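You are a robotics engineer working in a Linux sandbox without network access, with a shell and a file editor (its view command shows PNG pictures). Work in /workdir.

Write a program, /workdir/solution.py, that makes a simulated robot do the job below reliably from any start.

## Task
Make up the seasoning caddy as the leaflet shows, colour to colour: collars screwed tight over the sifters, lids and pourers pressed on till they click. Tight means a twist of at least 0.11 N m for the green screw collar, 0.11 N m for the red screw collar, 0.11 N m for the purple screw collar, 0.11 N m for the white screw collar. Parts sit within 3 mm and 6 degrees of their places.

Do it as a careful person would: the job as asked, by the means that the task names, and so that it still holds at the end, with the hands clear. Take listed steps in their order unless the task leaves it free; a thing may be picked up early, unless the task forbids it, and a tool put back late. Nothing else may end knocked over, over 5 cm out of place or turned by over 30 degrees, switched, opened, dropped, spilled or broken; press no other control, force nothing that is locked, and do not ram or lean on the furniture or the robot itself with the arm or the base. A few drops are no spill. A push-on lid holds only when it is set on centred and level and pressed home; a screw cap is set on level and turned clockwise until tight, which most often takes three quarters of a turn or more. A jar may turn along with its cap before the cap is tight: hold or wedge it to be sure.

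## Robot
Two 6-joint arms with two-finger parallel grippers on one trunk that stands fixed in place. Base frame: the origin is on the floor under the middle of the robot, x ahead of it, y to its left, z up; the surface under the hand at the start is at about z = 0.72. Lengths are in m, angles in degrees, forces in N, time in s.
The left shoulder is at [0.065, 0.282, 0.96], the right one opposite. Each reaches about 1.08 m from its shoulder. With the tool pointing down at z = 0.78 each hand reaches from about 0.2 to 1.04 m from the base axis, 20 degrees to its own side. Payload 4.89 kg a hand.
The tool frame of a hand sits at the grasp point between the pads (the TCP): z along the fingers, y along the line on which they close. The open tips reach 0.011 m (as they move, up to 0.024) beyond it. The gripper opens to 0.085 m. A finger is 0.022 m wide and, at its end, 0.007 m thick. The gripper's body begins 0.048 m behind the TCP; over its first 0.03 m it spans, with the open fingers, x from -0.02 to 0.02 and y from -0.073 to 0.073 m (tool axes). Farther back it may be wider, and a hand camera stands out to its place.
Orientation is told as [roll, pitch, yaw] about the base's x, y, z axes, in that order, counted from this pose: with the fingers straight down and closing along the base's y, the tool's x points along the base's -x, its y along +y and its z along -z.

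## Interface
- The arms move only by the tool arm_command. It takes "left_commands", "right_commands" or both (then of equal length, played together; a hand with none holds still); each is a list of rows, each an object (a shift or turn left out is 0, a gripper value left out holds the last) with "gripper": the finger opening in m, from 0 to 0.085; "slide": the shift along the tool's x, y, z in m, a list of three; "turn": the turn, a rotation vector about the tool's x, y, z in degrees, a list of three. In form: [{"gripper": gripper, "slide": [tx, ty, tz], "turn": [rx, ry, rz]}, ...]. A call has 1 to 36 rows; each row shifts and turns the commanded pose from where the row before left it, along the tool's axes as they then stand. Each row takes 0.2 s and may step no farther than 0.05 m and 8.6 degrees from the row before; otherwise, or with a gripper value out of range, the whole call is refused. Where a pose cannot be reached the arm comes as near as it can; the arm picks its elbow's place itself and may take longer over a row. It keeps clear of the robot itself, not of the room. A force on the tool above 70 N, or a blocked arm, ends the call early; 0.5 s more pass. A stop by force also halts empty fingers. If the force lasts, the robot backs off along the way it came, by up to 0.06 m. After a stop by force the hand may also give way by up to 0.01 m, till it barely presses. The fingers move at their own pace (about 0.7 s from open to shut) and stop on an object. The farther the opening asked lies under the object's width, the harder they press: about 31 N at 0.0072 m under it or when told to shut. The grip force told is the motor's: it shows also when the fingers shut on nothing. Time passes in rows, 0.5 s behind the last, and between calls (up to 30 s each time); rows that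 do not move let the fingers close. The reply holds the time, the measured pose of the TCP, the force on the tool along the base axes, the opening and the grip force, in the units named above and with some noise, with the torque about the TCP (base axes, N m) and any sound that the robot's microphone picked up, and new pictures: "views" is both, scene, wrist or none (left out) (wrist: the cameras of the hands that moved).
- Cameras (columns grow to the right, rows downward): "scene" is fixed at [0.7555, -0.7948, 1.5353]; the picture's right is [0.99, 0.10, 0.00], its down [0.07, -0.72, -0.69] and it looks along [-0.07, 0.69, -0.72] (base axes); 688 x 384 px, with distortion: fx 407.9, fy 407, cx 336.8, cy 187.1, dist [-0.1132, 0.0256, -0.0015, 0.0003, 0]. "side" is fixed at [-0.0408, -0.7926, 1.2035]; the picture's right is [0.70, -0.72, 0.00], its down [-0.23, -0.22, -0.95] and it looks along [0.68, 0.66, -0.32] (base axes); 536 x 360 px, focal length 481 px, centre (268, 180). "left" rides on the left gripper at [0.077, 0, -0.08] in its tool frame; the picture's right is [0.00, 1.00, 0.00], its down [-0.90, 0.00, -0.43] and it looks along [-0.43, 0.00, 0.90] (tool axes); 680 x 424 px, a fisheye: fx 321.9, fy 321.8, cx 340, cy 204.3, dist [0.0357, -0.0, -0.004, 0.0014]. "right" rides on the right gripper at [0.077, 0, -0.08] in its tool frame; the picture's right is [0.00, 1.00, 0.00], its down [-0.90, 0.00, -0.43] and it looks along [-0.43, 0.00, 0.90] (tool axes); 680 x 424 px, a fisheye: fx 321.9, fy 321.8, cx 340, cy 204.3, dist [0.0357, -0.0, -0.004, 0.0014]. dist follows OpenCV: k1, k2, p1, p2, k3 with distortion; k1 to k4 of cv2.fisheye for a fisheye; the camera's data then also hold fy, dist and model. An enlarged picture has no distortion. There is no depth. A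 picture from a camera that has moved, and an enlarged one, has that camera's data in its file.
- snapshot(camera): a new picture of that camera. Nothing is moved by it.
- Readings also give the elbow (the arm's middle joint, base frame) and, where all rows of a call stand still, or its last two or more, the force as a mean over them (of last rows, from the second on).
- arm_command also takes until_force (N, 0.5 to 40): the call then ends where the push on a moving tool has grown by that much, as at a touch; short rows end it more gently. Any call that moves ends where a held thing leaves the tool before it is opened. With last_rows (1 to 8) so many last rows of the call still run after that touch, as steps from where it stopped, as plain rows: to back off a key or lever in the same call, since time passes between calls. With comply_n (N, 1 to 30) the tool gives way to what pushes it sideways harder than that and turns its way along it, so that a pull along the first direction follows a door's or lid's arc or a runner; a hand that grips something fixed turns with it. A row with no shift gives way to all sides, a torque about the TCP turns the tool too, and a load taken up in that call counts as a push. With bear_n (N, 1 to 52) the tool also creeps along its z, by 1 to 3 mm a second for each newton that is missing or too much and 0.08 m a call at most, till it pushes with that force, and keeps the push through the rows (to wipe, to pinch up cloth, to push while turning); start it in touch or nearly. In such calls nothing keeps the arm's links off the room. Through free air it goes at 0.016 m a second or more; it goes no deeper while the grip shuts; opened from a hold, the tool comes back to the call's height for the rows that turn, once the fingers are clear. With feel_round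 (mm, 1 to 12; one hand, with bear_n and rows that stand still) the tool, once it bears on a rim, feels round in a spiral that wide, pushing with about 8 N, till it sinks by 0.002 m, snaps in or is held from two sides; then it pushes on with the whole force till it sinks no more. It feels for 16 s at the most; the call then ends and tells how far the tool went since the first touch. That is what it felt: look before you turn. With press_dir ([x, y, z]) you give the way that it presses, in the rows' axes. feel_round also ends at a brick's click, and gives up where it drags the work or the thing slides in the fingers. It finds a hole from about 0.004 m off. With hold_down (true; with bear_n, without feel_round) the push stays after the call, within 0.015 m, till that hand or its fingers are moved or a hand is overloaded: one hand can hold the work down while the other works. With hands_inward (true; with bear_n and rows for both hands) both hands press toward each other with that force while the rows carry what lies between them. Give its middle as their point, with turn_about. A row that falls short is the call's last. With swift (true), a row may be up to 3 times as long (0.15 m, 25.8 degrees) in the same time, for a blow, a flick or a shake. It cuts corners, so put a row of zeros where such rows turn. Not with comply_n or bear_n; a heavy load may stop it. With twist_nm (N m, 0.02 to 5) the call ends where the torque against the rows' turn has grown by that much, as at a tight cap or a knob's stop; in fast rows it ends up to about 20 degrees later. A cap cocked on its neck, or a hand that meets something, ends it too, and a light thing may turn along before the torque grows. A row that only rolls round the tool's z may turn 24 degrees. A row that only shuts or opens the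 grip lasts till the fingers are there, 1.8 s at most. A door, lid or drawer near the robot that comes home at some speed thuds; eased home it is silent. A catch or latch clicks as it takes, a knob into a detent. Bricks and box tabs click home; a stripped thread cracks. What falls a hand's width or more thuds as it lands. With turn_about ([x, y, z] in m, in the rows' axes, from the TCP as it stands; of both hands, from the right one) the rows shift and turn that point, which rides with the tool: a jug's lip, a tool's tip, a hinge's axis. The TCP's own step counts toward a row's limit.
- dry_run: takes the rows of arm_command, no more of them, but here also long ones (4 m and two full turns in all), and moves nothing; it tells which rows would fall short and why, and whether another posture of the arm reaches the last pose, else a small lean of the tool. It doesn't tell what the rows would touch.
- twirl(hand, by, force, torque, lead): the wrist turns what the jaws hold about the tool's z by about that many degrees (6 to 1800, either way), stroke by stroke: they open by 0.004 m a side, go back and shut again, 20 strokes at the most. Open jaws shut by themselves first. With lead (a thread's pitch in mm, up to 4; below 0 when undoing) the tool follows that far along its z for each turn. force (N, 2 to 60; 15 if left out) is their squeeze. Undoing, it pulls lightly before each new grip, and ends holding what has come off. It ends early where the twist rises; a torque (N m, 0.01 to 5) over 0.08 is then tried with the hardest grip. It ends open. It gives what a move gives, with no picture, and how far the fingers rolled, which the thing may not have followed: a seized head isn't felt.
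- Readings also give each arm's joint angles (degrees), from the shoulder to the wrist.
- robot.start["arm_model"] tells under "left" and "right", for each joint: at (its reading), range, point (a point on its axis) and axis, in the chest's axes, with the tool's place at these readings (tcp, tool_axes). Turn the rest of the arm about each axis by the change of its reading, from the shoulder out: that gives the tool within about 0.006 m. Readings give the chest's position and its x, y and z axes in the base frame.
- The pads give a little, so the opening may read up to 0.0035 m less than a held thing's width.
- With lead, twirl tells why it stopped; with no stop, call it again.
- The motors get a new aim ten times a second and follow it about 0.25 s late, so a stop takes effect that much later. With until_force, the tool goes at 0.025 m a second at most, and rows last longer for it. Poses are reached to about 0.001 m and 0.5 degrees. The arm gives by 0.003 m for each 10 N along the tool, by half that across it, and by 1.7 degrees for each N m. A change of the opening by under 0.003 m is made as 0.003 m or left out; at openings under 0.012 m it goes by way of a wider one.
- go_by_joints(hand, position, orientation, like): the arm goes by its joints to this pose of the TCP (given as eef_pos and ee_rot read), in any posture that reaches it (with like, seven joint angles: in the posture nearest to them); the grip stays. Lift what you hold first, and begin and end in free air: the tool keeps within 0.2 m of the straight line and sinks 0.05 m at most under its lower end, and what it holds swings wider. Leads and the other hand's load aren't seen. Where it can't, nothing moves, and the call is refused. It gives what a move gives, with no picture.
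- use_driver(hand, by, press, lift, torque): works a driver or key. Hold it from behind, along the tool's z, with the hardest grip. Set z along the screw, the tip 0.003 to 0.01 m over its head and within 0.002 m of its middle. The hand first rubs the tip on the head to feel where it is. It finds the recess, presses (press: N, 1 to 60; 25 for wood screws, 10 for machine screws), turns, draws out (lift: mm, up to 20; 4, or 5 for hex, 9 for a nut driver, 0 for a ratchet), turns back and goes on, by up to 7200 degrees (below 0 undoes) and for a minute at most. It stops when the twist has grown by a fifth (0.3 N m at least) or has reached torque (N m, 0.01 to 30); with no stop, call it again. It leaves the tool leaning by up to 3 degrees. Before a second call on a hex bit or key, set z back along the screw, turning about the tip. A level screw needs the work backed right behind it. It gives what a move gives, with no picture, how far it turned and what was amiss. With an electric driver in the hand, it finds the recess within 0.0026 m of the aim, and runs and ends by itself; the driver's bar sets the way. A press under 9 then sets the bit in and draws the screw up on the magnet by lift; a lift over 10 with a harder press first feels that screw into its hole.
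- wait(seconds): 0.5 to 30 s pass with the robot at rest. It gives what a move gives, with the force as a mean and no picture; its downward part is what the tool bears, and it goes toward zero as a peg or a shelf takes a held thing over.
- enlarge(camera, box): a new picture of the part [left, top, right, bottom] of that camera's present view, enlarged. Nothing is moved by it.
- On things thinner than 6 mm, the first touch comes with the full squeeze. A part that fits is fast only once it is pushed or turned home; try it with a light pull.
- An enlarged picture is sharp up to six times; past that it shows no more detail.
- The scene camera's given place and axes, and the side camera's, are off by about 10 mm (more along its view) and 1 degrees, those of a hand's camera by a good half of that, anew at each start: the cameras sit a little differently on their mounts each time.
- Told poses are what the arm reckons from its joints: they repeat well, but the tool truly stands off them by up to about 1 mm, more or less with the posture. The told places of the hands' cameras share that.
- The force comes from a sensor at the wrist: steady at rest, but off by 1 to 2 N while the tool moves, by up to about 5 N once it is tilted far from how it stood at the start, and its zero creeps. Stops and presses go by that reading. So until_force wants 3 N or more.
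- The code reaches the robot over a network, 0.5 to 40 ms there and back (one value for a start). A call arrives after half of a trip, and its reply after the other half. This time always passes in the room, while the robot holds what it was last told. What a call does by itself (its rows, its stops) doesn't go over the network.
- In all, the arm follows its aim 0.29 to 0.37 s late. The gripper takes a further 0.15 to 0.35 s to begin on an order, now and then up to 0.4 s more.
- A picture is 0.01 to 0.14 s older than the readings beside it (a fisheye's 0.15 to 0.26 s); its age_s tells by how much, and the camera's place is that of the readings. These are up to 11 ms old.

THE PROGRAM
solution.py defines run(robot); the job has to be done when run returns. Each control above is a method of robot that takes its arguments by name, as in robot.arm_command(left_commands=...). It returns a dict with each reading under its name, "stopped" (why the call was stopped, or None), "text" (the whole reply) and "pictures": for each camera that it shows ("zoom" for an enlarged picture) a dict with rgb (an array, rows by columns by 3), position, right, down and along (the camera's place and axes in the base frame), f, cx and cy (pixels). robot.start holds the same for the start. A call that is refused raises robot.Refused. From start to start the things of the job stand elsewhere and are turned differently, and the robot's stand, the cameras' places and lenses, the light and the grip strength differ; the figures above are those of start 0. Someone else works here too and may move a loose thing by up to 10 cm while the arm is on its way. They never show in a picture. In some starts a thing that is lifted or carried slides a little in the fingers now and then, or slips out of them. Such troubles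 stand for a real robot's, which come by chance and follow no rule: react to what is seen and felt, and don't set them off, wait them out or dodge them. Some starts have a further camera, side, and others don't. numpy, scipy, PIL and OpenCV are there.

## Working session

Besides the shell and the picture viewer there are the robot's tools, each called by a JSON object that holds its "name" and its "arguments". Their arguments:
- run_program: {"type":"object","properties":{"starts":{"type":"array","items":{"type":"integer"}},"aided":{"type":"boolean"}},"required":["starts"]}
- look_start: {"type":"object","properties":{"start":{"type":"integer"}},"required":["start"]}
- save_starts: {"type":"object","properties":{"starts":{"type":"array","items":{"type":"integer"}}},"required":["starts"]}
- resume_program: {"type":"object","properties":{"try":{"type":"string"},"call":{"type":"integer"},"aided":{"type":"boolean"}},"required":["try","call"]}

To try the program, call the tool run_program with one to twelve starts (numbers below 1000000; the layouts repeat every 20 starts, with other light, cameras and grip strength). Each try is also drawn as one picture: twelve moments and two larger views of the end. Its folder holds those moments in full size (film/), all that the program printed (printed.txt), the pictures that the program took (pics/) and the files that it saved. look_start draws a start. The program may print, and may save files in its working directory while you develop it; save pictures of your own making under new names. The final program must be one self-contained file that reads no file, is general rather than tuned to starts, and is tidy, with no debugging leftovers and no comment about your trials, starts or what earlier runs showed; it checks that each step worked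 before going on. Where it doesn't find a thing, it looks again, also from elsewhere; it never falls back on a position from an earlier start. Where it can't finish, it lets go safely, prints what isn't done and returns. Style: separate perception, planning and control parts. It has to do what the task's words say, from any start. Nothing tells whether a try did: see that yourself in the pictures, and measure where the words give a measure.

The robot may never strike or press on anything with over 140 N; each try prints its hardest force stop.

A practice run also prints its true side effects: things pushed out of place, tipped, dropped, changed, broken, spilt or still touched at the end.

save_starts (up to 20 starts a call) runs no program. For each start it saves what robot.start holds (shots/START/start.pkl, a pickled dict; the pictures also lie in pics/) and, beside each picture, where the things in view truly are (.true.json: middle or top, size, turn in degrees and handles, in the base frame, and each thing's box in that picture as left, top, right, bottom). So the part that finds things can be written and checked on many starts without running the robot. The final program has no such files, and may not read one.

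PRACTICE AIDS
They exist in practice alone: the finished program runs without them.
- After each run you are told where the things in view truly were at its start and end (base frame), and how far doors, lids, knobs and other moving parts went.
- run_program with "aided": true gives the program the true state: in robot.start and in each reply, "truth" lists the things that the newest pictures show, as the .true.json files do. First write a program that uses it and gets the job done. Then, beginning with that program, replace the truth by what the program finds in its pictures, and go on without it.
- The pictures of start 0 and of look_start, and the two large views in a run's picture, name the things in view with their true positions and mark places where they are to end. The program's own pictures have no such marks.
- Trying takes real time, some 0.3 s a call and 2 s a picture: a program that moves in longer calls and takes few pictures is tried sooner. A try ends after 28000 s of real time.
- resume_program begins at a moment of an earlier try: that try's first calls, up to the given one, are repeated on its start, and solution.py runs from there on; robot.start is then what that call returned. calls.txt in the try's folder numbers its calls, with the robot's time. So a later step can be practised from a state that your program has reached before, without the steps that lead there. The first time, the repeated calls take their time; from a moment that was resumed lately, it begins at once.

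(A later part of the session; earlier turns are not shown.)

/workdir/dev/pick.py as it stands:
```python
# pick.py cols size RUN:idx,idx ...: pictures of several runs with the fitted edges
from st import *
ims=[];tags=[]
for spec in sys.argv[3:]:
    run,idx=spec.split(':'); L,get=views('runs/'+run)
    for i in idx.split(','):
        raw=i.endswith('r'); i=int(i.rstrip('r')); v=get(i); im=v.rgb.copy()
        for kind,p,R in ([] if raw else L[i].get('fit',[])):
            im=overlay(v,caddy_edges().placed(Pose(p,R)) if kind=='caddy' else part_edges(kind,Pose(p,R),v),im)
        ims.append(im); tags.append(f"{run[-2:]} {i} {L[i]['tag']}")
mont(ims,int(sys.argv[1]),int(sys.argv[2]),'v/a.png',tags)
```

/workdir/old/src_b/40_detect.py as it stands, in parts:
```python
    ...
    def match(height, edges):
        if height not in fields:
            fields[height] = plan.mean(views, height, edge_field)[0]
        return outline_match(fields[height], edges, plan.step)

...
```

View /workdir/v/a.png

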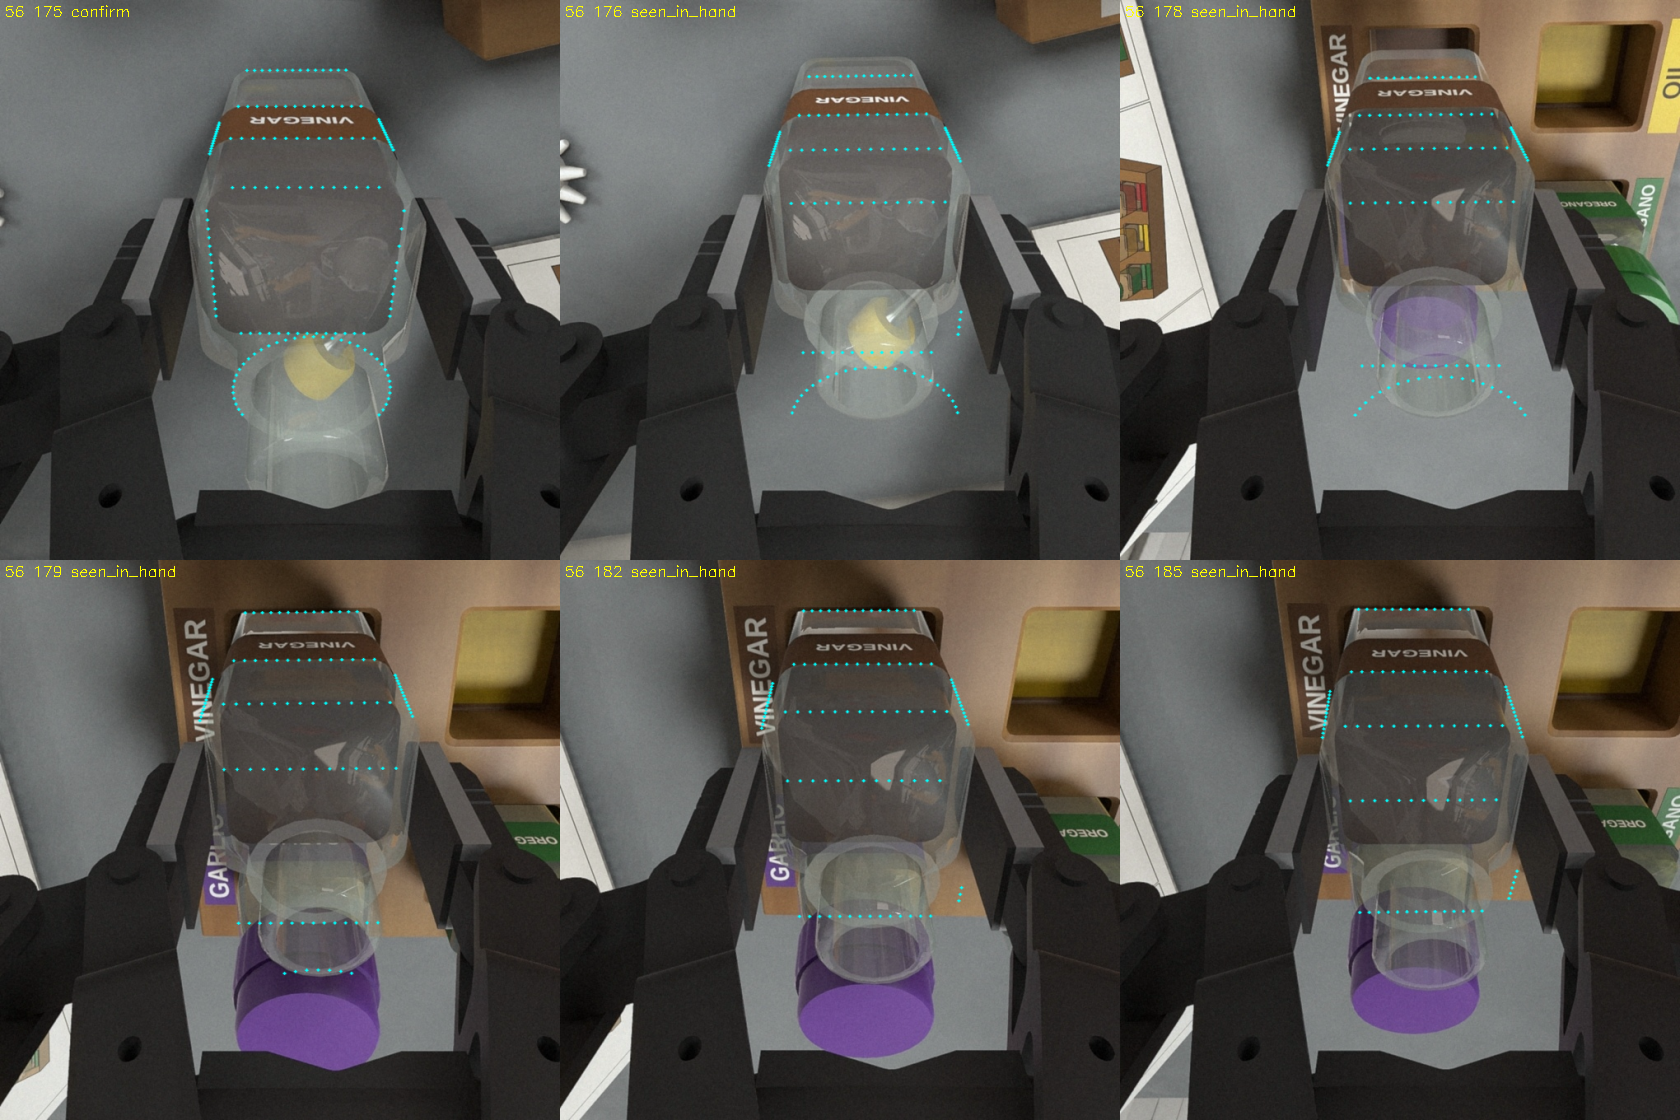

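```bash
cd /workdir; cat runs/028_start59/printed.txt | head -30; n=$(grep -n "work_on lid red" runs/028_start59/trace.txt | head -1 | cut -d: -f1); sed -n "$n,+50p" runs/028_start59/trace.txt | cut -c1-220
```

```text
Trying again: the left arm was stopped: stopped in row 7 (left hand): the held thing left the tool; the commanded pose is now the measured one.
Trying again: the red lid did not go into its place.
Trying again: the red lid did not go into its place.
Trying again: the red lid did not go into its place.
Trying again: the red lid did not go into its place.
Trying again: the red lid did not go into its place.
Trying again: the red lid did not go into its place.
Trying again: the red lid did not go into its place.
Trying again: the red lid did not go into its place.
Giving up: every attempt at the red place's lid has failed.
Not done: lid (red), lid (green), cruet (brown), cruet (yellow), pourer (brown), pourer (yellow).
# 1023.6 work_on lid red
# 1023.6 take right red lid ([500.7, 43.7, 745.1], 45, 'lean', 0)
 pic 152 table red lid [501.3, 44.3, 720.0] d [0.7, 0.6] 0.0 q 0.93
 pic 153 table red lid [501.5, 44.2, 720.0] d [0.2, -0.1] 0.0 q 0.95
 pic 154 hand red lid [0.8, 0.1, 25.2] d [-0.0, 0.1, 0.0] [0.0, 0.0, 0.0] q 0.88 w 0.0428
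 pic 155 caddy [564.6, -150.0] d [-0.1, 0.4] 0.0 q 0.94
 pic 156 hand red lid [0.7, 0.1, 17.4] d [-0.1, 0.0, -7.8] [0.2, -0.6, 0.0] q 0.87 w 0.0428
 pic 157 top red collar [522.3, -231.6, 806.0] d [0.6, -0.6] 0.0 q 0.9
 pic 158 hand red lid [0.7, 0.1, 17.4] d [-0.0, 0.0, 0.0] [0.0, 0.0, 0.0] q 0.85 w 0.0428
    1053.8 arm_command {'until_force': 4} [523.2, -231.1, 844.3] F [-0.9, -0.3, -0.1] T [0.07, -0.13, 0.01] w 0.0428 ['stopped in row 5 (right hand): UF']
    1056.4 arm_command {'until_force': 4} [523.7, -230.3, 844.3] F [-0.8, -0.2, 0.4] T [0.06, -0.15, 0.02] w 0.0428 ['stopped in row 5 (right hand): UF']
    1059.0 arm_command {'until_force': 4} [522.5, -230.9, 844.3] F [-0.5, 0.9, 0.1] T [-0.09, -0.08, 0.01] w 0.0428 ['stopped in row 5 (right hand): UF']
    1061.6 arm_command {'until_force': 4} [523.7, -230.9, 844.2] F [-0.8, 0.2, -0.3] T [0.02, -0.09, 0.0] w 0.0428 ['stopped in row 5 (right hand): UF']
    1064.1 arm_command {'until_force': 4} [523.1, -231.6, 844.3] F [-0.9, -0.3, 0.5] T [0.05, -0.13, 0.0] w 0.0428 ['stopped in row 5 (right hand): UF']
    1066.6 arm_command {'until_force': 4} [522.4, -231.1, 844.4] F [-1.1, 0.3, -0.5] T [0.0, -0.18, 0.02] w 0.0428 ['stopped in row 5 (right hand): UF']
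    1069.1 arm_command {'until_force': 4} [523.5, -231.8, 844.4] F [-0.8, 0.0, 1.3] T [-0.01, -0.07, -0.01] w 0.0428 ['stopped in row 5 (right hand): UF']
# 1069.1 recover the red lid did not go into its place lid red
# 1069.1 work_on lid red
 pic 159 caddy [564.5, -150.1] d [-0.1, -0.1] 0.0 q 0.95
 pic 160 hand red lid [0.6, 0.1, 17.4] d [-0.0, -0.0, 0.0] [0.0, 0.0, 0.0] q 0.89 w 0.0428
 pic 161 top red collar [522.7, -231.7, 806.0] d [0.4, 0.0] 0.0 q 0.85
 pic 162 hand red lid [0.6, 0.1, 17.4] d [0.0, 0.0, 0.0] [0.0, 0.0, 0.0] q 0.85 w 0.0428
    1079.0 arm_command {'until_force': 4} [523.5, -231.3, 844.3] F [-0.9, 0.1, 0.7] T [-0.02, -0.14, 0.01] w 0.0428 ['stopped in row 5 (right hand): UF']
    1081.5 arm_command {'until_force': 4} [524.5, -231.1, 844.1] F [-0.9, -0.4, 0.2] T [0.07, -0.09, 0.0] w 0.0428 ['stopped in row 5 (right hand): UF']
    1084.0 arm_command {'until_force': 4} [523.1, -231.5, 844.3] F [-1.0, -0.3, 0.2] T [0.08, -0.15, 0.01] w 0.0428 ['stopped in row 5 (right hand): UF']
    1086.6 arm_command {'until_force': 4} [523.9, -230.5, 844.2] F [-0.3, -1.0, 0.6] T [0.15, -0.05, -0.01] w 0.0428 ['stopped in row 5 (right hand): UF']
    1089.1 arm_command {'until_force': 4} [523.1, -232.2, 844.3] F [-0.5, -0.4, -0.3] T [0.08, -0.08, 0.0] w 0.0428 ['stopped in row 5 (right hand): UF']
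    1091.6 arm_command {'until_force': 4} [523.3, -230.1, 844.5] F [-0.7, 0.1, 0.4] T [0.01, -0.04, -0.02] w 0.0428 ['stopped in row 5 (right hand): UF']
    1094.1 arm_command {'until_force': 4} [523.9, -231.6, 844.4] F [-1.3, 0.5, -0.1] T [-0.06, -0.2, 0.0] w 0.0428 ['stopped in row 5 (right hand): UF']
# 1094.1 recover the red lid did not go into its place lid red
# 1094.1 work_on lid red
 pic 163 caddy [564.6, -150.3] d [0.1, -0.2] -0.0 q 0.8
 pic 164 hand red lid [0.6, 0.1, 17.4] d [-0.0, -0.0, 0.0] [0.0, 0.0, 0.0] q 0.97 w 0.0428
 pic 165 top red collar [522.6, -231.9, 806.0] d [-0.2, -0.1] 0.0 q 0.91
 pic 166 hand red lid [0.6, 0.1, 17.4] d [-0.0, -0.0, 0.0] [0.0, 0.0, 0.0] q 0.93 w 0.0428
    1106.0 arm_command {'until_force': 4} [523.0, -231.0, 844.3] F [-1.0, -0.2, -0.3] T [0.03, -0.16, 0.01] w 0.0428 ['stopped in row 5 (right hand): UF']
    1108.5 arm_command {'until_force': 4} [523.3, -231.0, 844.3] F [-1.0, -0.7, -0.3] T [0.1, -0.16, 0.01] w 0.0428 ['stopped in row 5 (right hand): UF']
    1111.2 arm_command {'until_force': 4} [522.1, -231.5, 844.3] F [-0.2, -0.2, -0.5] T [0.06, -0.06, 0.0] w 0.0428 ['stopped in row 6 (right hand): UF']
    1113.7 arm_command {'until_force': 4} [523.0, -230.5, 844.2] F [-0.9, 0.2, -0.2] T [-0.02, -0.13, 0.0] w 0.0428 ['stopped in row 5 (right hand): UF']
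    1116.3 arm_command {'until_force': 4} [522.2, -232.0, 844.4] F [-0.8, -0.4, -0.8] T [0.16, -0.15, 0.0] w 0.0428 ['stopped in row 5 (right hand): UF']
    1118.9 arm_command {'until_force': 4} [522.2, -229.8, 844.5] F [-0.4, -0.5, -0.7] T [0.07, -0.08, 0.0] w 0.0428 ['stopped in row 5 (right hand): UF']
    1121.4 arm_command {'until_force': 4} [523.2, -231.5, 844.4] F [-1.0, 0.0, 0.3] T [0.02, -0.15, -0.01] w 0.0428 ['stopped in row 5 (right hand): UF']
# 1121.4 recover the red lid did not go into its place lid red
# 1121.4 work_on lid red
 pic 167 caddy [564.9, -150.0] d [0.3, 0.2] -0.1 q 0.95
 pic 168 hand red lid [0.6, 0.1, 17.4] d [-0.0, -0.0, 0.0] [0.0, 0.0, 0.0] q 0.88 w 0.0428
 pic 169 top red collar [522.9, -231.8, 806.0] d [0.2, -0.2] 0.0 q 0.91
 pic 170 hand red lid [0.6, 0.1, 17.4] d [0.0, 0.0, 0.0] [0.0, 0.0, 0.0] q 0.81 w 0.0428
    1137.5 arm_command {'until_force': 4} [524.1, -232.0, 844.3] F [-1.0, 0.5, -0.1] T [-0.03, -0.16, 0.01] w 0.0428 ['stopped in row 5 (right hand): UF']
    1140.0 arm_command {'until_force': 4} [524.3, -232.2, 844.2] F [-0.8, -0.8, 0.1] T [0.11, -0.13, -0.01] w 0.0428 ['stopped in row 5 (right hand): UF']
    1142.6 arm_command {'until_force': 4} [523.2, -232.4, 844.3] F [-0.7, 0.3, -0.4] T [0.02, -0.14, -0.01] w 0.0428 ['stopped in row 5 (right hand): UF']
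```

```bash
cd /workdir; cat runs/028_start60/printed.txt | head -30; n=$(grep -n "recover the sifter did not" runs/028_start60/trace.txt | head -1 | cut -d: -f1); sed -n "$((n-22)),+75p" runs/028_start60/trace.txt | cut -c1-220
```

```text
Trying again: the sifter did not go into its place.
Trying again: the sifter did not go into its place.
Trying again: the sifter did not go into its place.
The caddy is made up.
# 311.2 take left sifter ([699.2, 275.0, 749.4], -15, 'lean', 0)
 pic 64 table sifter [702.4, 274.4, 720.0] d [3.2, -0.6] 0.0 q 0.94
 pic 65 table sifter [702.2, 274.4, 720.0] d [-0.2, -0.0] 0.0 q 0.99
 pic 66 hand sifter [0.0, 0.0, 29.9] d [-0.2, 0.0, 0.0] [0.0, 0.0, 0.0] q 0.92 w 0.0377
# 326.4 put_down left 0.0
 pic 67 hand sifter [-0.0, 0.1, 29.9] d [-0.0, 0.0, 0.0] [0.0, 0.0, 0.0] q 0.99 w 0.0377
    343.9 arm_command {'until_force': 4} [473.1, -220.5, 749.8] F [0.4, -0.3, 0.8] T [0.04, 0.04, 0.0] w 0.0377 ['stopped in row 9 (left hand): UF']
# 356.8 take right sifter ([473.2, -220.5, 749.4], 25, 'lean', 0)
 pic 68 table sifter [471.2, -218.9, 720.0] d [-2.0, 1.6] 0.0 q 0.99
 pic 69 table sifter [471.4, -218.8, 720.0] d [0.2, 0.0] 0.0 q 0.98
 pic 70 hand sifter [0.1, 0.1, 28.6] d [-0.3, 0.1, 0.0] [0.0, 0.0, 0.0] q 0.99 w 0.0372
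 pic 71 caddy [614.7, -100.0] d [-0.3, -0.3] 0.0 q 0.96
 pic 72 hand sifter [0.0, 0.1, 28.6] d [-0.0, -0.0, 0.0] [0.0, 0.0, 0.0] q 0.95 w 0.0372
 pic 73 top purple jar [655.5, -18.1, 730.0] d [-0.2, 0.1] 0.0 q 0.94
 pic 74 hand sifter [0.0, 0.1, 28.6] d [-0.0, 0.0, 0.0] [0.0, 0.0, 0.0] q 0.95 w 0.0372
    389.5 arm_command {'until_force': 4} [656.1, -17.7, 838.6] F [-0.3, -0.1, 1.3] T [-0.01, -0.01, 0.01] w 0.0372 ['stopped in row 7 (right hand): UF']
    392.4 arm_command {'until_force': 4} [656.8, -18.3, 839.1] F [-0.1, 0.4, 1.1] T [-0.05, 0.01, 0.0] w 0.0372 ['stopped in row 7 (right hand): UF']
    395.4 arm_command {'until_force': 4} [654.7, -18.1, 839.0] F [0.3, 0.6, 0.8] T [-0.05, -0.06, 0.02] w 0.0372 ['stopped in row 7 (right hand): UF']
    398.3 arm_command {'until_force': 4} [655.9, -17.1, 839.0] F [0.1, 0.0, 1.8] T [-0.06, 0.06, 0.02] w 0.0372 ['stopped in row 7 (right hand): UF']
    401.3 arm_command {'until_force': 4} [655.6, -18.8, 839.1] F [0.0, 0.2, 0.8] T [-0.01, 0.03, 0.02] w 0.0372 ['stopped in row 7 (right hand): UF']
    404.2 arm_command {'until_force': 4} [655.6, -17.5, 838.9] F [-0.2, 0.2, 2.0] T [-0.08, 0.02, 0.01] w 0.0372 ['stopped in row 7 (right hand): UF']
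    407.2 arm_command {'until_force': 4} [655.7, -18.7, 838.9] F [0.1, 0.4, 1.0] T [-0.04, 0.03, 0.0] w 0.0372 ['stopped in row 8 (right hand): UF']
# 407.2 recover the sifter did not go into its place sifter purple
# 407.2 work_on sifter purple
 pic 75 caddy [614.7, -99.9] d [0.0, 0.1] 0.0 q 0.98
 pic 76 hand sifter [0.1, 0.1, 28.6] d [0.0, -0.1, 0.0] [0.0, 0.0, 0.0] q 0.95 w 0.0372
 pic 77 top purple jar [655.4, -18.2, 730.0] d [-0.1, -0.2] 0.0 q 0.94
 pic 78 hand sifter [0.0, 0.1, 28.6] d [-0.0, 0.1, 0.0] [0.0, 0.0, 0.0] q 0.96 w 0.0372
    416.6 arm_command {'until_force': 4} [655.7, -17.8, 838.6] F [0.1, -0.1, 0.7] T [0.02, 0.02, 0.01] w 0.0372 ['stopped in row 7 (right hand): UF']
    419.4 arm_command {'until_force': 4} [656.6, -18.5, 839.0] F [0.4, 0.0, 1.3] T [0.0, 0.07, 0.01] w 0.0372 ['stopped in row 7 (right hand): UF']
    422.4 arm_command {'until_force': 4} [654.8, -18.3, 838.7] F [1.1, 0.2, 1.1] T [-0.03, 0.06, 0.01] w 0.0372 ['stopped in row 7 (right hand): UF']
    425.3 arm_command {'until_force': 4} [655.3, -17.3, 838.6] F [0.3, 0.1, 1.0] T [-0.03, 0.05, 0.02] w 0.0372 ['stopped in row 7 (right hand): UF']
    428.2 arm_command {'until_force': 4} [655.5, -18.8, 839.0] F [0.4, 0.7, 1.4] T [-0.04, 0.05, 0.02] w 0.0372 ['stopped in row 7 (right hand): UF']
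    431.1 arm_command {'until_force': 4} [655.4, -17.9, 838.7] F [0.2, -0.3, 1.4] T [-0.01, 0.05, 0.01] w 0.0372 ['stopped in row 7 (right hand): UF']
    434.1 arm_command {'until_force': 4} [655.9, -18.7, 838.9] F [0.1, -0.1, 1.4] T [0.04, 0.08, 0.01] w 0.0372 ['stopped in row 7 (right hand): UF']
# 434.1 recover the sifter did not go into its place sifter purple
# 434.1 work_on sifter purple
 pic 79 caddy [614.6, -99.9] d [-0.1, -0.0] 0.0 q 0.98
 pic 80 hand sifter [0.1, 0.1, 28.6] d [0.1, -0.1, 0.0] [0.0, 0.0, 0.0] q 0.87 w 0.0372
 pic 81 top purple jar [654.9, -18.2, 730.0] d [-0.3, 0.0] 0.0 q 0.93
 pic 82 hand sifter [0.1, 0.1, 28.6] d [-0.0, 0.0, 0.0] [0.0, 0.0, 0.0] q 0.92 w 0.0372
    447.6 arm_command {'until_force': 4} [655.2, -17.8, 838.7] F [-0.1, 0.0, 0.8] T [-0.02, 0.04, 0.03] w 0.0372 ['stopped in row 8 (right hand): UF']
    450.6 arm_command {'until_force': 4} [655.0, -17.7, 838.7] F [0.0, -0.3, 1.6] T [0.05, 0.03, 0.01] w 0.0372 ['stopped in row 7 (right hand): UF']
    453.6 arm_command {'until_force': 4} [654.7, -18.2, 838.7] F [-0.2, -0.1, 1.0] T [0.02, -0.02, 0.02] w 0.0372 ['stopped in row 8 (right hand): UF']
    456.8 arm_command {'until_force': 4} [655.2, -17.2, 838.7] F [-0.2, 0.0, 0.5] T [-0.02, 0.0, 0.0] w 0.0372 ['stopped in row 8 (right hand): UF']
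    459.8 arm_command {'until_force': 4} [654.3, -19.1, 839.1] F [-0.1, 0.4, 0.5] T [0.0, 0.0, 0.01] w 0.0372 ['stopped in row 7 (right hand): UF']
    462.6 arm_command {'until_force': 4} [654.8, -17.0, 838.7] F [0.0, -0.2, 0.6] T [0.02, 0.01, 0.0] w 0.0372 ['stopped in row 7 (right hand): UF']
    465.7 arm_command {'until_force': 4} [655.2, -18.6, 838.8] F [-0.5, -0.2, 0.5] T [0.01, -0.02, 0.01] w 0.0372 ['stopped in row 8 (right hand): UF']
# 465.7 recover the sifter did not go into its place sifter purple
# 465.7 work_on sifter purple
 pic 83 caddy [614.8, -100.1] d [0.2, -0.1] 0.1 q 0.97
 pic 84 hand sifter [0.0, 0.2, 28.6] d [-0.1, 0.2, 0.0] [0.0, 0.0, 0.0] q 0.97 w 0.0368
 pic 85 top purple jar [655.5, -18.6, 730.0] d [0.4, -0.4] 0.0 q 0.96
 pic 86 hand sifter [0.1, 0.2, 28.6] d [0.0, -0.0, 0.0] [0.0, 0.0, 0.0] q 0.97 w 0.0368
    482.5 arm_command {'until_force': 4} [655.5, -18.4, 838.7] F [0.0, 0.2, 0.4] T [0.0, 0.01, 0.03] w 0.0368 ['stopped in row 8 (right hand): UF']
    485.5 arm_command {'until_force': 4} [656.5, -18.8, 838.7] F [0.0, -0.3, 0.5] T [0.06, 0.0, 0.02] w 0.0368 ['stopped in row 7 (right hand): UF']
    488.4 arm_command {'until_force': 4} [655.1, -19.1, 838.9] F [0.2, 0.1, 0.8] T [0.0, 0.0, 0.0] w 0.0368 ['stopped in row 7 (right hand): UF']
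    491.5 arm_command {'until_force': 4} [655.5, -18.3, 839.0] F [0.1, 0.1, 0.2] T [-0.04, 0.03, 0.0] w 0.0368 ['stopped in row 8 (right hand): UF']
    494.4 arm_command {'until_force': 4} [655.0, -19.0, 839.1] F [0.4, 0.5, 0.4] T [-0.07, 0.02, 0.01] w 0.0368 ['stopped in row 7 (right hand): UF']
    497.4 arm_command {'until_force': 4} [655.0, -18.9, 838.8] F [0.2, 0.1, 0.4] T [0.01, 0.01, 0.01] w 0.0368 ['stopped in row 7 (right hand): UF']
    500.7 arm_command {'until_force': 4} [656.1, -18.8, 838.6] F [-0.1, 0.4, 0.5] T [-0.04, 0.0, 0.0] w 0.0368 ['stopped in row 9 (right hand): UF']
 pic 87 top sifter [655.7, -18.8, 808.0] d [-0.3, -0.1] 0.0 q 0.99
# 503.2 work_on sifter red
# 503.2 take right sifter ([441.9, -9.5, 749.4], 45, 'lean', 0)
 pic 88 table sifter [442.0, -9.2, 720.0] d [0.1, 0.3] 0.0 q 0.99
 pic 89 table sifter [442.1, -9.1, 720.0] d [0.1, 0.1] 0.0 q 0.99
 pic 90 hand sifter [-0.5, 0.1, 29.4] d [-0.2, 0.1, 0.0] [0.0, 0.0, 0.0] q 0.91 w 0.0368
 pic 91 caddy [615.0, -100.0] d [0.3, 0.1] -0.0 q 0.9
 pic 92 hand sifter [-0.6, 0.2, 29.4] d [-0.1, 0.1, 0.0] [0.0, 0.0, 0.0] q 0.96 w 0.0368
 pic 93 top red jar [573.8, -181.5, 730.0] d [-0.7, -0.1] 0.0 q 0.96
 pic 94 hand sifter [-0.5, 0.1, 29.4] d [0.0, -0.1, 0.0] [0.0, 0.0, 0.0] q 0.99 w 0.0368
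    529.4 arm_command {'until_force': 4} [573.7, -181.4, 838.5] F [0.1, -0.4, 0.6] T [0.03, 0.03, 0.0] w 0.0368 ['stopped in row 8 (right hand): UF']
 pic 95 top sifter [574.0, -181.0, 808.0] d [-0.4, 0.1] 0.0 q 0.99
# 531.9 work_on sifter green
# 538.2 take left sifter ([852.1, 234.2, 749.4], -15, 'lean', 0)
 pic 96 table sifter [854.6, 234.2, 720.0] d [2.5, 0.1] 0.0 q 0.99
```

```bash
cd /workdir; cat runs/028_start61/printed.txt | head -30; n=$(grep -n "work_on jar red" runs/028_start61/trace.txt | head -1 | cut -d: -f1); sed -n "$n,+50p" runs/028_start61/trace.txt | cut -c1-260
```

```text
Trying again: the right arm was stopped: stopped in row 6 (right hand): the held thing left the tool; the commanded pose is now the measured one.
Trying again: the red jar did not come down on the table.
Trying again: the red jar did not come down on the table.
Trying again: the red jar did not come down on the table.
Trying again: the red jar did not come down on the table.
Trying again: the red jar did not come down on the table.
Trying again: the red jar did not come down on the table.
Trying again: the red jar did not come down on the table.
Giving up: every attempt at the red place's jar has failed.
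Not done: jar (red), jar (green), sifter (white), sifter (purple), sifter (red), sifter (green), collar (white), collar (purple), collar (red), collar (green), lid (white), lid (purple), lid (red), lid (green), cruet (brown), cruet (yellow), pourer (brown), pourer (yellow).
# 230.1 work_on jar red
# 230.1 take right red jar ([631.5, -426.9, 781.5], -25, 'lean', 0)
 pic 42 table red jar [632.1, -426.9, 720.0] d [0.7, -0.0] -0.5 q 0.96
 pic 43 table red jar [632.5, -427.1, 720.0] d [0.3, -0.2] 0.0 q 0.94
 pic 44 hand red jar [0.0, 0.1, 60.7] d [0.2, 0.1, -0.3] [-0.1, 0.0, -0.1] q 0.9 w 0.0481
    251.0 arm_command {} [631.2, -389.2, 925.5] F [0.3, 0.1, -0.7] T [-0.02, 0.05, 0.0] w 0.0392 ['stopped in row 6 (right hand): the held thing left the tool']
# 251.0 recover the right arm was stopped: stopped in row 6 (right hand): the held thing left the tool; the commanded pose is now the measured one jar red
# 252.6 look_round red jar
  loose 18 ['red jar(l) 0.558 -0.464 0.93', 'yellow pourer(l) 0.506 -0.332 0.99', 'brown pourer(l) 0.571 -0.288 1.02', 'brown cruet 0.819 -0.302 0.98', 'white collar 0.819 -0.052 1.22', 'purple collar 0.826 -0.157 1.25', 'white lid 0.850 0.200 1.26', 'green ja
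# 264.3 work_on jar red
# 264.3 take right red jar ([563.0, -458.2, 758.9], 49, 'lean', 0)
 pic 48 table red jar [588.6, -434.1, 744.0] d [2.8, -2.5] -3.7 q 0.7
 pic 49 table red jar [588.9, -434.3, 744.0] d [0.3, -0.2] -0.0 q 0.67
 pic 50 hand red jar [-32.2, -2.0, 14.1] d [2.6, -2.0, -0.8] [0.0, -0.4, 0.9] q 0.37 w 0.0481
# 300.5 put_down right 0.0
 pic 51 hand red jar [-32.2, -1.8, 14.1] d [-0.0, 0.2, 0.0] [-0.0, -0.0, -0.0] q 0.36 w 0.0481
    322.4 arm_command {'until_force': 4} [427.2, -66.9, 774.6] F [0.0, 0.3, 0.4] T [0.09, -0.1, -0.01] w 0.0481 ['stopped in row 4 (right hand): UF']
# 322.4 recover the red jar did not come down on the table jar red
# 322.4 put_down right
 pic 52 hand red jar [-32.2, -1.9, 14.1] d [-0.0, -0.1, 0.0] [0.0, -0.0, 0.1] q 0.37 w 0.0481
    334.1 arm_command {'until_force': 4} [416.0, -65.8, 774.7] F [0.1, 0.4, -2.0] T [-0.07, 0.02, 0.0] w 0.0481 ['stopped in row 4 (right hand): UF']
# 334.1 recover the red jar did not come down on the table jar red
# 334.1 put_down right
 pic 53 hand red jar [-32.2, -1.9, 14.1] d [0.0, -0.0, 0.0] [0.0, -0.0, 0.0] q 0.35 w 0.0481
    349.1 arm_command {'until_force': 4} [431.0, -78.0, 774.6] F [0.4, 0.1, -1.2] T [-0.01, 0.05, 0.01] w 0.0481 ['stopped in row 4 (right hand): UF']
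# 349.1 recover the red jar did not come down on the table jar red
# 349.1 put_down right
 pic 54 hand red jar [-32.2, -1.9, 14.1] d [0.0, -0.1, 0.0] [-0.0, 0.0, 0.1] q 0.37 w 0.0481
    361.9 arm_command {'until_force': 4} [423.5, -65.3, 774.6] F [0.3, 0.3, -1.0] T [0.07, 0.01, 0.0] w 0.0481 ['stopped in row 4 (right hand): UF']
# 361.9 recover the red jar did not come down on the table jar red
# 361.9 put_down right
 pic 55 hand red jar [-32.2, -1.8, 14.1] d [-0.0, 0.2, 0.0] [-0.0, -0.0, -0.1] q 0.38 w 0.0481
    373.6 arm_command {'until_force': 4} [430.8, -73.7, 774.7] F [0.1, 0.3, -1.4] T [-0.04, 0.02, 0.02] w 0.0481 ['stopped in row 4 (right hand): UF']
# 373.6 recover the red jar did not come down on the table jar red
# 373.6 put_down right
 pic 56 hand red jar [-32.2, -2.1, 14.1] d [0.0, -0.3, 0.0] [-0.0, 0.0, 0.2] q 0.35 w 0.0481
    391.4 arm_command {'until_force': 4} [408.8, -74.9, 774.6] F [0.3, 0.6, 0.8] T [-0.06, 0.11, 0.02] w 0.0481 ['stopped in row 4 (right hand): UF']
# 391.4 recover the red jar did not come down on the table jar red
# 391.4 put_down right
 pic 57 hand red jar [-32.2, -1.7, 14.1] d [-0.0, 0.4, 0.0] [-0.0, 0.0, -0.1] q 0.39 w 0.0481
    412.4 arm_command {'until_force': 4} [427.1, -84.0, 774.4] F [-0.4, 0.5, 0.4] T [-0.09, -0.12, 0.03] w 0.0481 ['stopped in row 4 (right hand): UF']
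# 412.4 withdraw
# 412.4 put_down right
 pic 58 hand red jar [-32.2, -1.6, 14.1] d [0.0, 0.1, 0.0] [-0.0, 0.0, -0.1] q 0.36 w 0.0481
    421.0 arm_command {'until_force': 4} [427.8, -83.8, 774.4] F [0.5, 0.1, 0.0] T [-0.11, 0.03, 0.01] w 0.0481 ['stopped in row 4 (right hand): UF']
    422.0 arm_command {'until_force': 4} [427.8, -83.8, 774.4] F [0.0, 0.1, 0.9] T [-0.12, -0.02, 0.01] w 0.0481 ['stopped in row 2 (right hand): UF']
```

```bash
cd /workdir; export PYTHONPATH=$PYTHONPATH:dev; python3 dev/pick.py 3 560 028_start59:154,156,158r 028_start61:49,50,51r; cat runs/028_start66/printed.txt
```

```text
Trying again: the right arm was stopped: stopped in row 6 (right hand): the held thing left the tool; the commanded pose is now the measured one.
Trying again: the right arm was stopped: stopped in row 14 (right hand): the held thing left the tool; the commanded pose is now the measured one.
Trying again: the right arm was stopped: stopped in row 7 (right hand): the held thing left the tool; the commanded pose is now the measured one.
Trying again: the sifter is not where it was.
Trying again: the left arm was stopped: stopped in row 6 (left hand): the held thing left the tool; the commanded pose is now the measured one.
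Giving up: no sifter for the red place is to be seen.
Not done: sifter (red), sifter (green), collar (white), collar (purple), collar (red), collar (green), lid (white), lid (purple), lid (red), lid (green), cruet (brown), cruet (yellow), pourer (brown), pourer (yellow).
```

View /workdir/v/a.png

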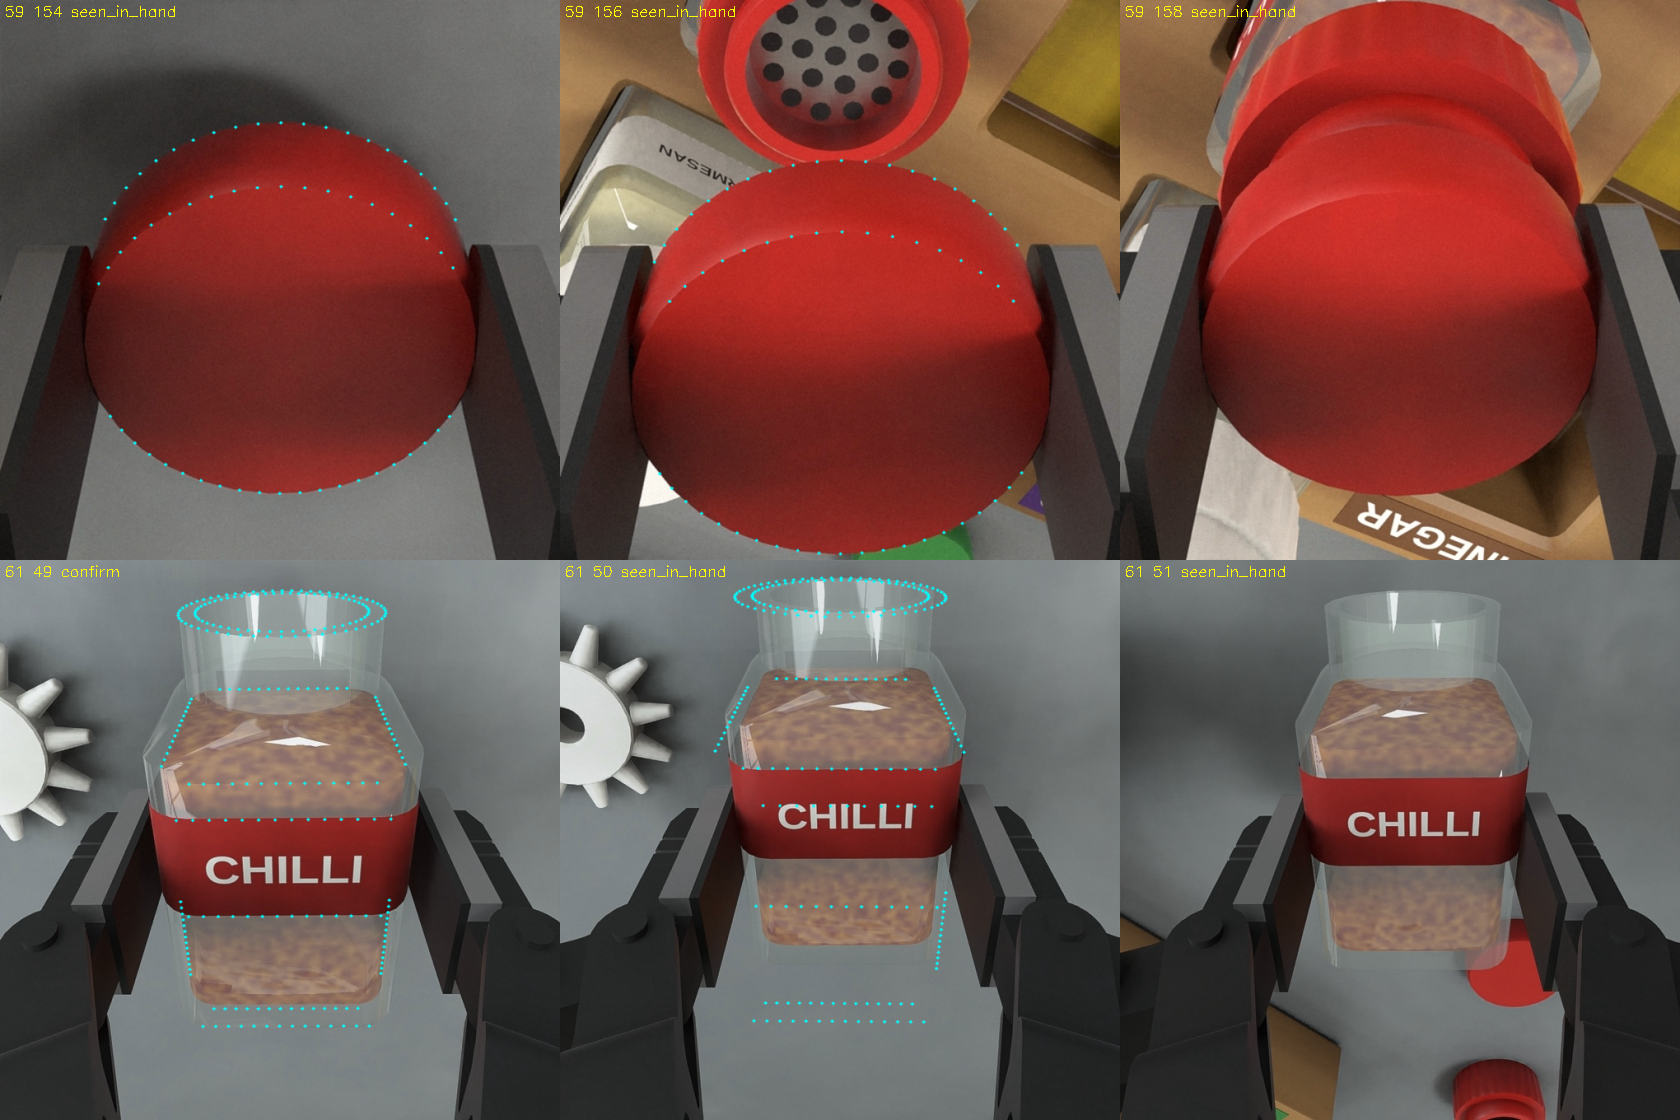

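```bash
cd /workdir; python3 - <<'E'
import re,glob
for f in sorted(glob.glob('runs/02[3578]_start*/trace.txt')):
    prev=None
    for l in open(f):
        if l.startswith('#'): step=l.split()[2]; first=step=='take'
        m=re.match(r' pic (\d+) hand (.*?) \[(.*?)\] d \[(.*?)\] \[(.*?)\] q ([\d.]+)',l)
        if m:
            d=[float(x) for x in m[4].split(',')]; r=[float(x) for x in m[5].split(',')]; q=float(m[6])
            if (max(map(abs,d))>2.5 or q<0.55) and not ('start56' in f and 'cruet' in l and int(m[1])>178) and not ('start61' in f and int(m[1])>50): print(f[5:16],m[1],m[2],m[3],'d',d,r,q,'FIRST' if first else '')
            first=False
E
```

```text
023_start23 39 purple jar 0.5, 0.0, 64.6 d [0.0, -0.1, 3.6] [0.1, -0.4, -0.0] 0.8 
023_start23 53 green jar -0.1, -0.0, 67.3 d [0.1, -0.1, 6.5] [0.0, 0.1, -0.1] 0.82 
023_start24 188 brown cruet -0.2, -0.0, 89.7 d [0.0, -0.2, 6.3] [0.2, -0.1, 0.0] 0.75 
023_start27 45 red jar -0.9, -0.1, 66.9 d [0.5, -0.2, 6.0] [0.1, 0.8, 0.3] 0.9 
025_start41 133 green collar 0.6, 0.1, 31.7 d [0.4, 0.0, 6.9] [-0.0, -0.0, -0.0] 0.83 
027_start44 32 white jar 0.3, -0.0, 63.9 d [0.1, 0.2, 2.6] [-0.1, -0.2, -0.1] 0.83 
027_start44 38 purple jar -14.4, 0.1, 64.9 d [-0.1, -0.1, 2.9] [0.0, 0.7, 0.2] 0.85 
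027_start44 43 purple jar 0.0, 0.1, 66.4 d [-0.1, -0.0, 4.9] [0.0, -0.3, 0.1] 0.85 
027_start45 211 yellow cruet 0.4, 0.1, 86.5 d [0.1, 0.1, 3.1] [-0.0, -0.1, -0.1] 0.86 FIRST
027_start46 56 green jar 0.4, -0.1, 65.4 d [0.0, -0.0, 4.4] [-0.0, -0.4, 0.1] 0.93 
027_start46 122 red collar 0.0, 0.0, 19.0 d [0.0, 0.0, -6.0] [-0.1, 0.3, 0.0] 0.86 
027_start47 192 brown pourer -15.7, -0.1, 29.9 d [-3.0, -0.2, 2.1] [0.4, -1.7, 0.6] 0.87 
027_start48 183 brown pourer -10.8, -0.4, 24.8 d [2.4, -0.4, -3.3] [0.6, 0.1, 0.9] 0.81 FIRST
027_start52 63 green jar 33.9, 0.5, 14.9 d [-0.5, 0.5, 0.0] [0.0, 0.0, 0.3] 0.36 FIRST
027_start52 64 green jar 34.0, -0.1, 14.1 d [0.2, -0.6, -0.8] [-0.1, 0.7, -0.5] 0.45 
027_start52 149 green collar 0.4, -0.0, 21.9 d [0.0, -0.0, -3.4] [0.1, 0.3, 0.0] 0.85 
027_start53 199 brown pourer 13.2, -0.4, 24.8 d [-1.4, -0.4, 3.0] [0.3, -0.4, -0.9] 0.67 FIRST
027_start53 200 brown pourer 14.7, 0.1, 22.0 d [1.5, 0.5, -2.8] [-0.1, -0.5, 0.4] 0.72 
027_start54 124 white collar -0.5, 0.2, 18.9 d [-0.8, 0.1, -6.0] [-0.1, 2.6, 0.0] 0.56 
027_start54 126 white collar 0.5, 0.1, 16.0 d [1.0, -0.0, -2.9] [0.1, -2.3, 0.0] 0.86 
028_start56 176 brown cruet -1.4, 0.5, 78.1 d [-0.8, 0.5, -5.4] [-0.4, -0.2, -0.8] 0.48 FIRST
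028_start56 178 brown cruet -3.4, 0.3, 73.4 d [-2.0, -0.1, -4.7] [0.1, -2.4, 0.2] 0.47 
028_start58 195 yellow pourer -11.4, 0.1, 25.4 d [2.0, 0.1, -2.7] [0.4, -0.1, 0.5] 0.91 FIRST
028_start59 51 green jar -2.3, -0.0, 65.5 d [-2.2, -0.0, 4.2] [-0.3, -0.6, 0.4] 0.37 FIRST
028_start59 53 green jar -2.3, -0.0, 76.0 d [0.0, -0.0, 10.5] [0.3, 0.6, -0.6] 0.87 
028_start59 156 red lid 0.7, 0.1, 17.4 d [-0.1, 0.0, -7.8] [0.2, -0.6, 0.0] 0.87 
028_start60 219 yellow pourer 15.2, 0.2, 14.2 d [1.7, 0.2, -2.8] [0.0, 0.5, 0.2] 0.85 FIRST
028_start61 50 red jar -32.2, -2.0, 14.1 d [2.6, -2.0, -0.8] [0.0, -0.4, 0.9] 0.37 FIRST
028_start63 39 purple jar 0.5, 0.0, 67.3 d [-0.1, -0.0, 6.4] [-0.1, -0.5, 0.2] 0.78 
028_start63 46 red jar 0.0, -0.1, 65.0 d [0.1, -0.1, 3.6] [-0.0, -0.1, 0.1] 0.81 
```

```bash
cd /workdir; n=$(grep -n "work_on sifter" runs/028_start66/trace.txt | head -1 | cut -d: -f1); sed -n "$n,\$p" runs/028_start66/trace.txt | cut -c1-330; ls runs/028_start66
```

```text
# 389.8 work_on sifter white
# 389.8 take right sifter ([615.9, 218.9, 749.4], 45, 'lean', 0)
 pic 66 table sifter [617.1, 219.3, 720.0] d [1.2, 0.4] 0.0 q 0.99
 pic 67 table sifter [616.8, 219.1, 720.0] d [-0.4, -0.2] 0.0 q 0.98
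 pic 68 hand sifter [-0.9, 0.1, 29.1] d [-0.2, 0.1, 0.0] [0.0, 0.0, 0.0] q 0.93 w 0.0367
    412.3 arm_command {} [742.4, -185.1, 900.8] F [-0.4, -0.5, 0.1] T [0.06, -0.05, -0.01] w 0.0287 ['heard: thud', 'stopped in row 14 (right hand): the held thing left the tool']
# 412.3 recover the right arm was stopped: stopped in row 14 (right hand): the held thing left the tool; the commanded pose is now the measured one sifter white
# 413.6 look_round sifter
  loose 16 ['purple collar 0.759 -0.051 1.41', 'sifter 0.737 -0.148 1.70', 'yellow pourer(l) 0.541 -0.229 1.05', 'yellow cruet 0.507 -0.365 1.23', 'brown cruet 0.764 -0.367 1.00', 'brown pourer(l) 0.892 0.222 1.07', 'white lid 0.757 0.088 1.33', 'green collar 0.383 0.160 1.35', 'red collar 0.615 0.138 1.36', 'white collar 0.432 
# 425.7 work_on sifter white
# 425.7 take right sifter ([737.3, -148.1, 749.4], 15, 'lean', 0)
 pic 72 table sifter [737.8, -147.8, 720.0] d [0.5, 0.4] 0.0 q 0.99
 pic 73 table sifter [737.7, -147.7, 720.0] d [-0.1, 0.0] 0.0 q 0.99
 pic 74 hand sifter [0.0, 0.0, 29.5] d [-0.1, 0.0, 0.0] [0.0, 0.0, 0.0] q 0.96 w 0.0372
 pic 75 caddy [612.3, -43.9] d [0.1, 0.1] 0.0 q 0.93
 pic 76 hand sifter [-0.2, -0.1, 29.5] d [-0.2, -0.1, 0.0] [0.0, 0.0, 0.0] q 0.88 w 0.0372
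 pic 77 top white jar [654.0, -125.0, 730.0] d [0.3, 0.6] 0.0 q 0.87
 pic 78 hand sifter [-0.1, -0.1, 29.5] d [0.1, -0.0, 0.0] [0.0, 0.0, 0.0] q 0.95 w 0.0372
    450.9 arm_command {'until_force': 4} [654.3, -124.9, 838.5] F [-0.1, -0.6, 0.1] T [0.08, -0.02, 0.0] w 0.0372 ['stopped in row 9 (right hand): UF']
 pic 79 top sifter [654.7, -124.9, 808.0] d [0.1, 0.0] 0.0 q 0.93
# 453.7 work_on sifter purple
# 453.7 take right sifter ([682.0, 211.9, 749.4], 45, 'lean', 0)
 pic 80 table sifter [682.9, 212.0, 720.0] d [0.9, 0.1] 0.0 q 0.99
 pic 81 table sifter [682.9, 212.2, 720.0] d [-0.0, 0.2] 0.0 q 0.99
 pic 82 hand sifter [-0.1, 0.0, 30.0] d [-0.1, 0.0, 0.0] [0.0, 0.0, 0.0] q 0.98 w 0.0376
 pic 83 caddy [612.4, -43.8] d [0.1, 0.1] -0.1 q 0.95
 pic 84 hand sifter [-0.3, -0.1, 30.0] d [-0.2, -0.2, 0.0] [0.0, 0.0, 0.0] q 0.81 w 0.0376
 pic 85 top purple jar [651.6, 38.6, 730.0] d [-0.2, 0.3] 0.0 q 0.89
 pic 86 hand sifter [0.1, -0.1, 29.6] d [0.5, 0.0, -0.4] [-0.3, 0.8, -0.0] q 0.96 w 0.0376
    480.9 arm_command {'until_force': 4} [651.5, 39.1, 838.3] F [-0.2, -0.3, 1.4] T [0.03, 0.0, 0.0] w 0.0376 ['stopped in row 9 (right hand): UF']
 pic 87 top sifter [651.9, 39.2, 808.0] d [-0.0, 0.2] 0.0 q 0.93
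# 483.7 work_on sifter red
# 491.7 take left sifter ([712.2, 272.9, 749.4], -15, 'lean', 0)
 pic 88 table sifter [712.4, 273.4, 720.0] d [0.3, 0.5] 0.0 q 0.99
 pic 89 table sifter [713.1, 273.4, 720.0] d [0.6, -0.0] 0.0 q 0.99
 pic 90 hand sifter [0.9, 0.4, 29.9] d [-0.1, 0.4, 0.0] [0.0, 0.0, 0.0] q 0.99 w 0.0367
# 508.1 put_down left 0.0
 pic 91 hand sifter [1.0, 0.3, 29.9] d [0.1, -0.1, 0.0] [0.0, 0.0, 0.0] q 0.91 w 0.0367
    526.9 arm_command {'until_force': 4} [442.5, -107.3, 750.2] F [0.7, 0.1, 0.9] T [-0.03, 0.07, 0.03] w 0.0367 ['stopped in row 9 (left hand): UF']
# 539.0 take right sifter ([442.1, -106.5, 749.4], 35, 'lean', 0)
 pic 92 table sifter [442.4, -106.4, 720.0] d [0.3, 0.1] 0.0 q 0.99
 pic 93 table sifter [442.4, -106.2, 720.0] d [0.1, 0.2] 0.0 q 0.98
 pic 94 hand sifter [0.6, -0.1, 29.1] d [-0.1, -0.1, 0.0] [0.0, 0.0, 0.0] q 0.97 w 0.0367
    558.9 arm_command {} [573.7, -126.0, 900.6] F [-0.4, -0.5, 0.4] T [0.05, -0.06, -0.01] w 0.0292 ['stopped in row 7 (right hand): the held thing left the tool']
# 558.9 recover the right arm was stopped: stopped in row 7 (right hand): the held thing left the tool; the commanded pose is now the measured one sifter red
# 560.2 look_round sifter
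  loose 14 ['yellow pourer(l) 0.541 -0.229 1.01', 'purple collar 0.759 -0.051 1.41', 'yellow cruet 0.507 -0.365 1.23', 'brown cruet 0.764 -0.367 1.00', 'brown pourer(l) 0.892 0.222 1.07', 'white lid 0.757 0.088 1.33', 'green collar 0.383 0.160 1.35', 'red collar 0.615 0.138 1.36', 'white collar 0.432 0.060 1.39', 'sifter 0.934 0
# 572.8 work_on sifter red
# 572.8 take right sifter ([573.2, -126.4, 837.4], 30, 'lean', 0)
 pic 98 table sifter [571.1, -127.2, 808.0] d [-2.2, -0.8] 0.0 q 0.95
# 579.5 recover the sifter is not where it was sifter red
# 579.5 look_round sifter
  loose 13 ['yellow pourer(l) 0.540 -0.229 1.05', 'purple collar 0.759 -0.051 1.41', 'yellow cruet 0.507 -0.365 1.23', 'brown cruet 0.764 -0.367 1.00', 'brown pourer(l) 0.892 0.222 1.07', 'white lid 0.757 0.088 1.33', 'green collar 0.383 0.160 1.35', 'red collar 0.615 0.138 1.36', 'white collar 0.432 0.060 1.39', 'sifter 0.934 0
# 591.0 work_on sifter red
# 599.1 take left sifter ([933.7, 295.1, 749.4], 45, 'lean', 0)
 pic 102 table sifter [933.8, 296.2, 720.0] d [0.0, 1.1] 0.0 q 0.99
 pic 103 table sifter [933.8, 296.1, 720.0] d [-0.0, -0.0] 0.0 q 0.99
 pic 104 hand sifter [-0.2, 0.3, 29.9] d [-0.3, 0.3, 0.0] [0.0, 0.0, 0.0] q 0.99 w 0.0372
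# 614.8 put_down left 0.0
    628.5 arm_command {} [472.2, 67.9, 789.7] F [0.5, -0.2, 0.5] T [0.04, 0.07, 0.02] w 0.026 ['stopped in row 6 (left hand): the held thing left the tool']
# 628.5 recover the left arm was stopped: stopped in row 6 (left hand): the held thing left the tool; the commanded pose is now the measured one sifter red
# 629.8 look_round sifter
  loose 12 ['green collar 0.384 0.160 1.31', 'red collar 0.616 0.138 1.34', 'green lid 0.495 0.167 1.42', 'white collar 0.425 0.057 1.44', 'yellow pourer(l) 0.540 -0.229 1.05', 'purple collar 0.759 -0.051 1.41', 'yellow cruet 0.507 -0.365 1.23', 'brown cruet 0.764 -0.367 1.00', 'brown pourer(l) 0.892 0.222 1.07', 'white lid 0.75
# 652.6 work_on sifter red
# 652.6 survey_again (0.03, 0.08) sifter
  loose 12 ['brown pourer(l) 0.891 0.223 1.04', 'brown cruet 0.764 -0.366 1.06', 'yellow pourer(l) 0.541 -0.229 1.07', 'yellow cruet 0.507 -0.365 1.21', 'purple collar 0.759 -0.051 1.32', 'white lid 0.757 0.088 1.34', 'green collar 0.383 0.160 1.34', 'white collar 0.425 0.057 1.34', 'green lid 0.494 0.167 1.35', 'red collar 0.61
# 726.7 survey_again (-0.04, -0.07) sifter
  loose 12 ['yellow pourer(l) 0.541 -0.228 0.89', 'brown cruet 0.764 -0.366 1.00', 'brown pourer(l) 0.891 0.223 1.07', 'yellow cruet 0.507 -0.365 1.25', 'red collar 0.615 0.139 1.30', 'purple collar 0.759 -0.051 1.32', 'white lid 0.757 0.088 1.33', 'white collar 0.425 0.057 1.35', 'green collar 0.383 0.160 1.37', 'green lid 0.49
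# 817.4 withdraw
calls.txt
film
film.png
pics
printed.txt
rec_105.jpg
rec_52.jpg
rec_69.jpg
rec_95.jpg
rec_99.jpg
s_jar.pkl
s_survey.pkl
solution.py
trace.txt
views.pkl
```

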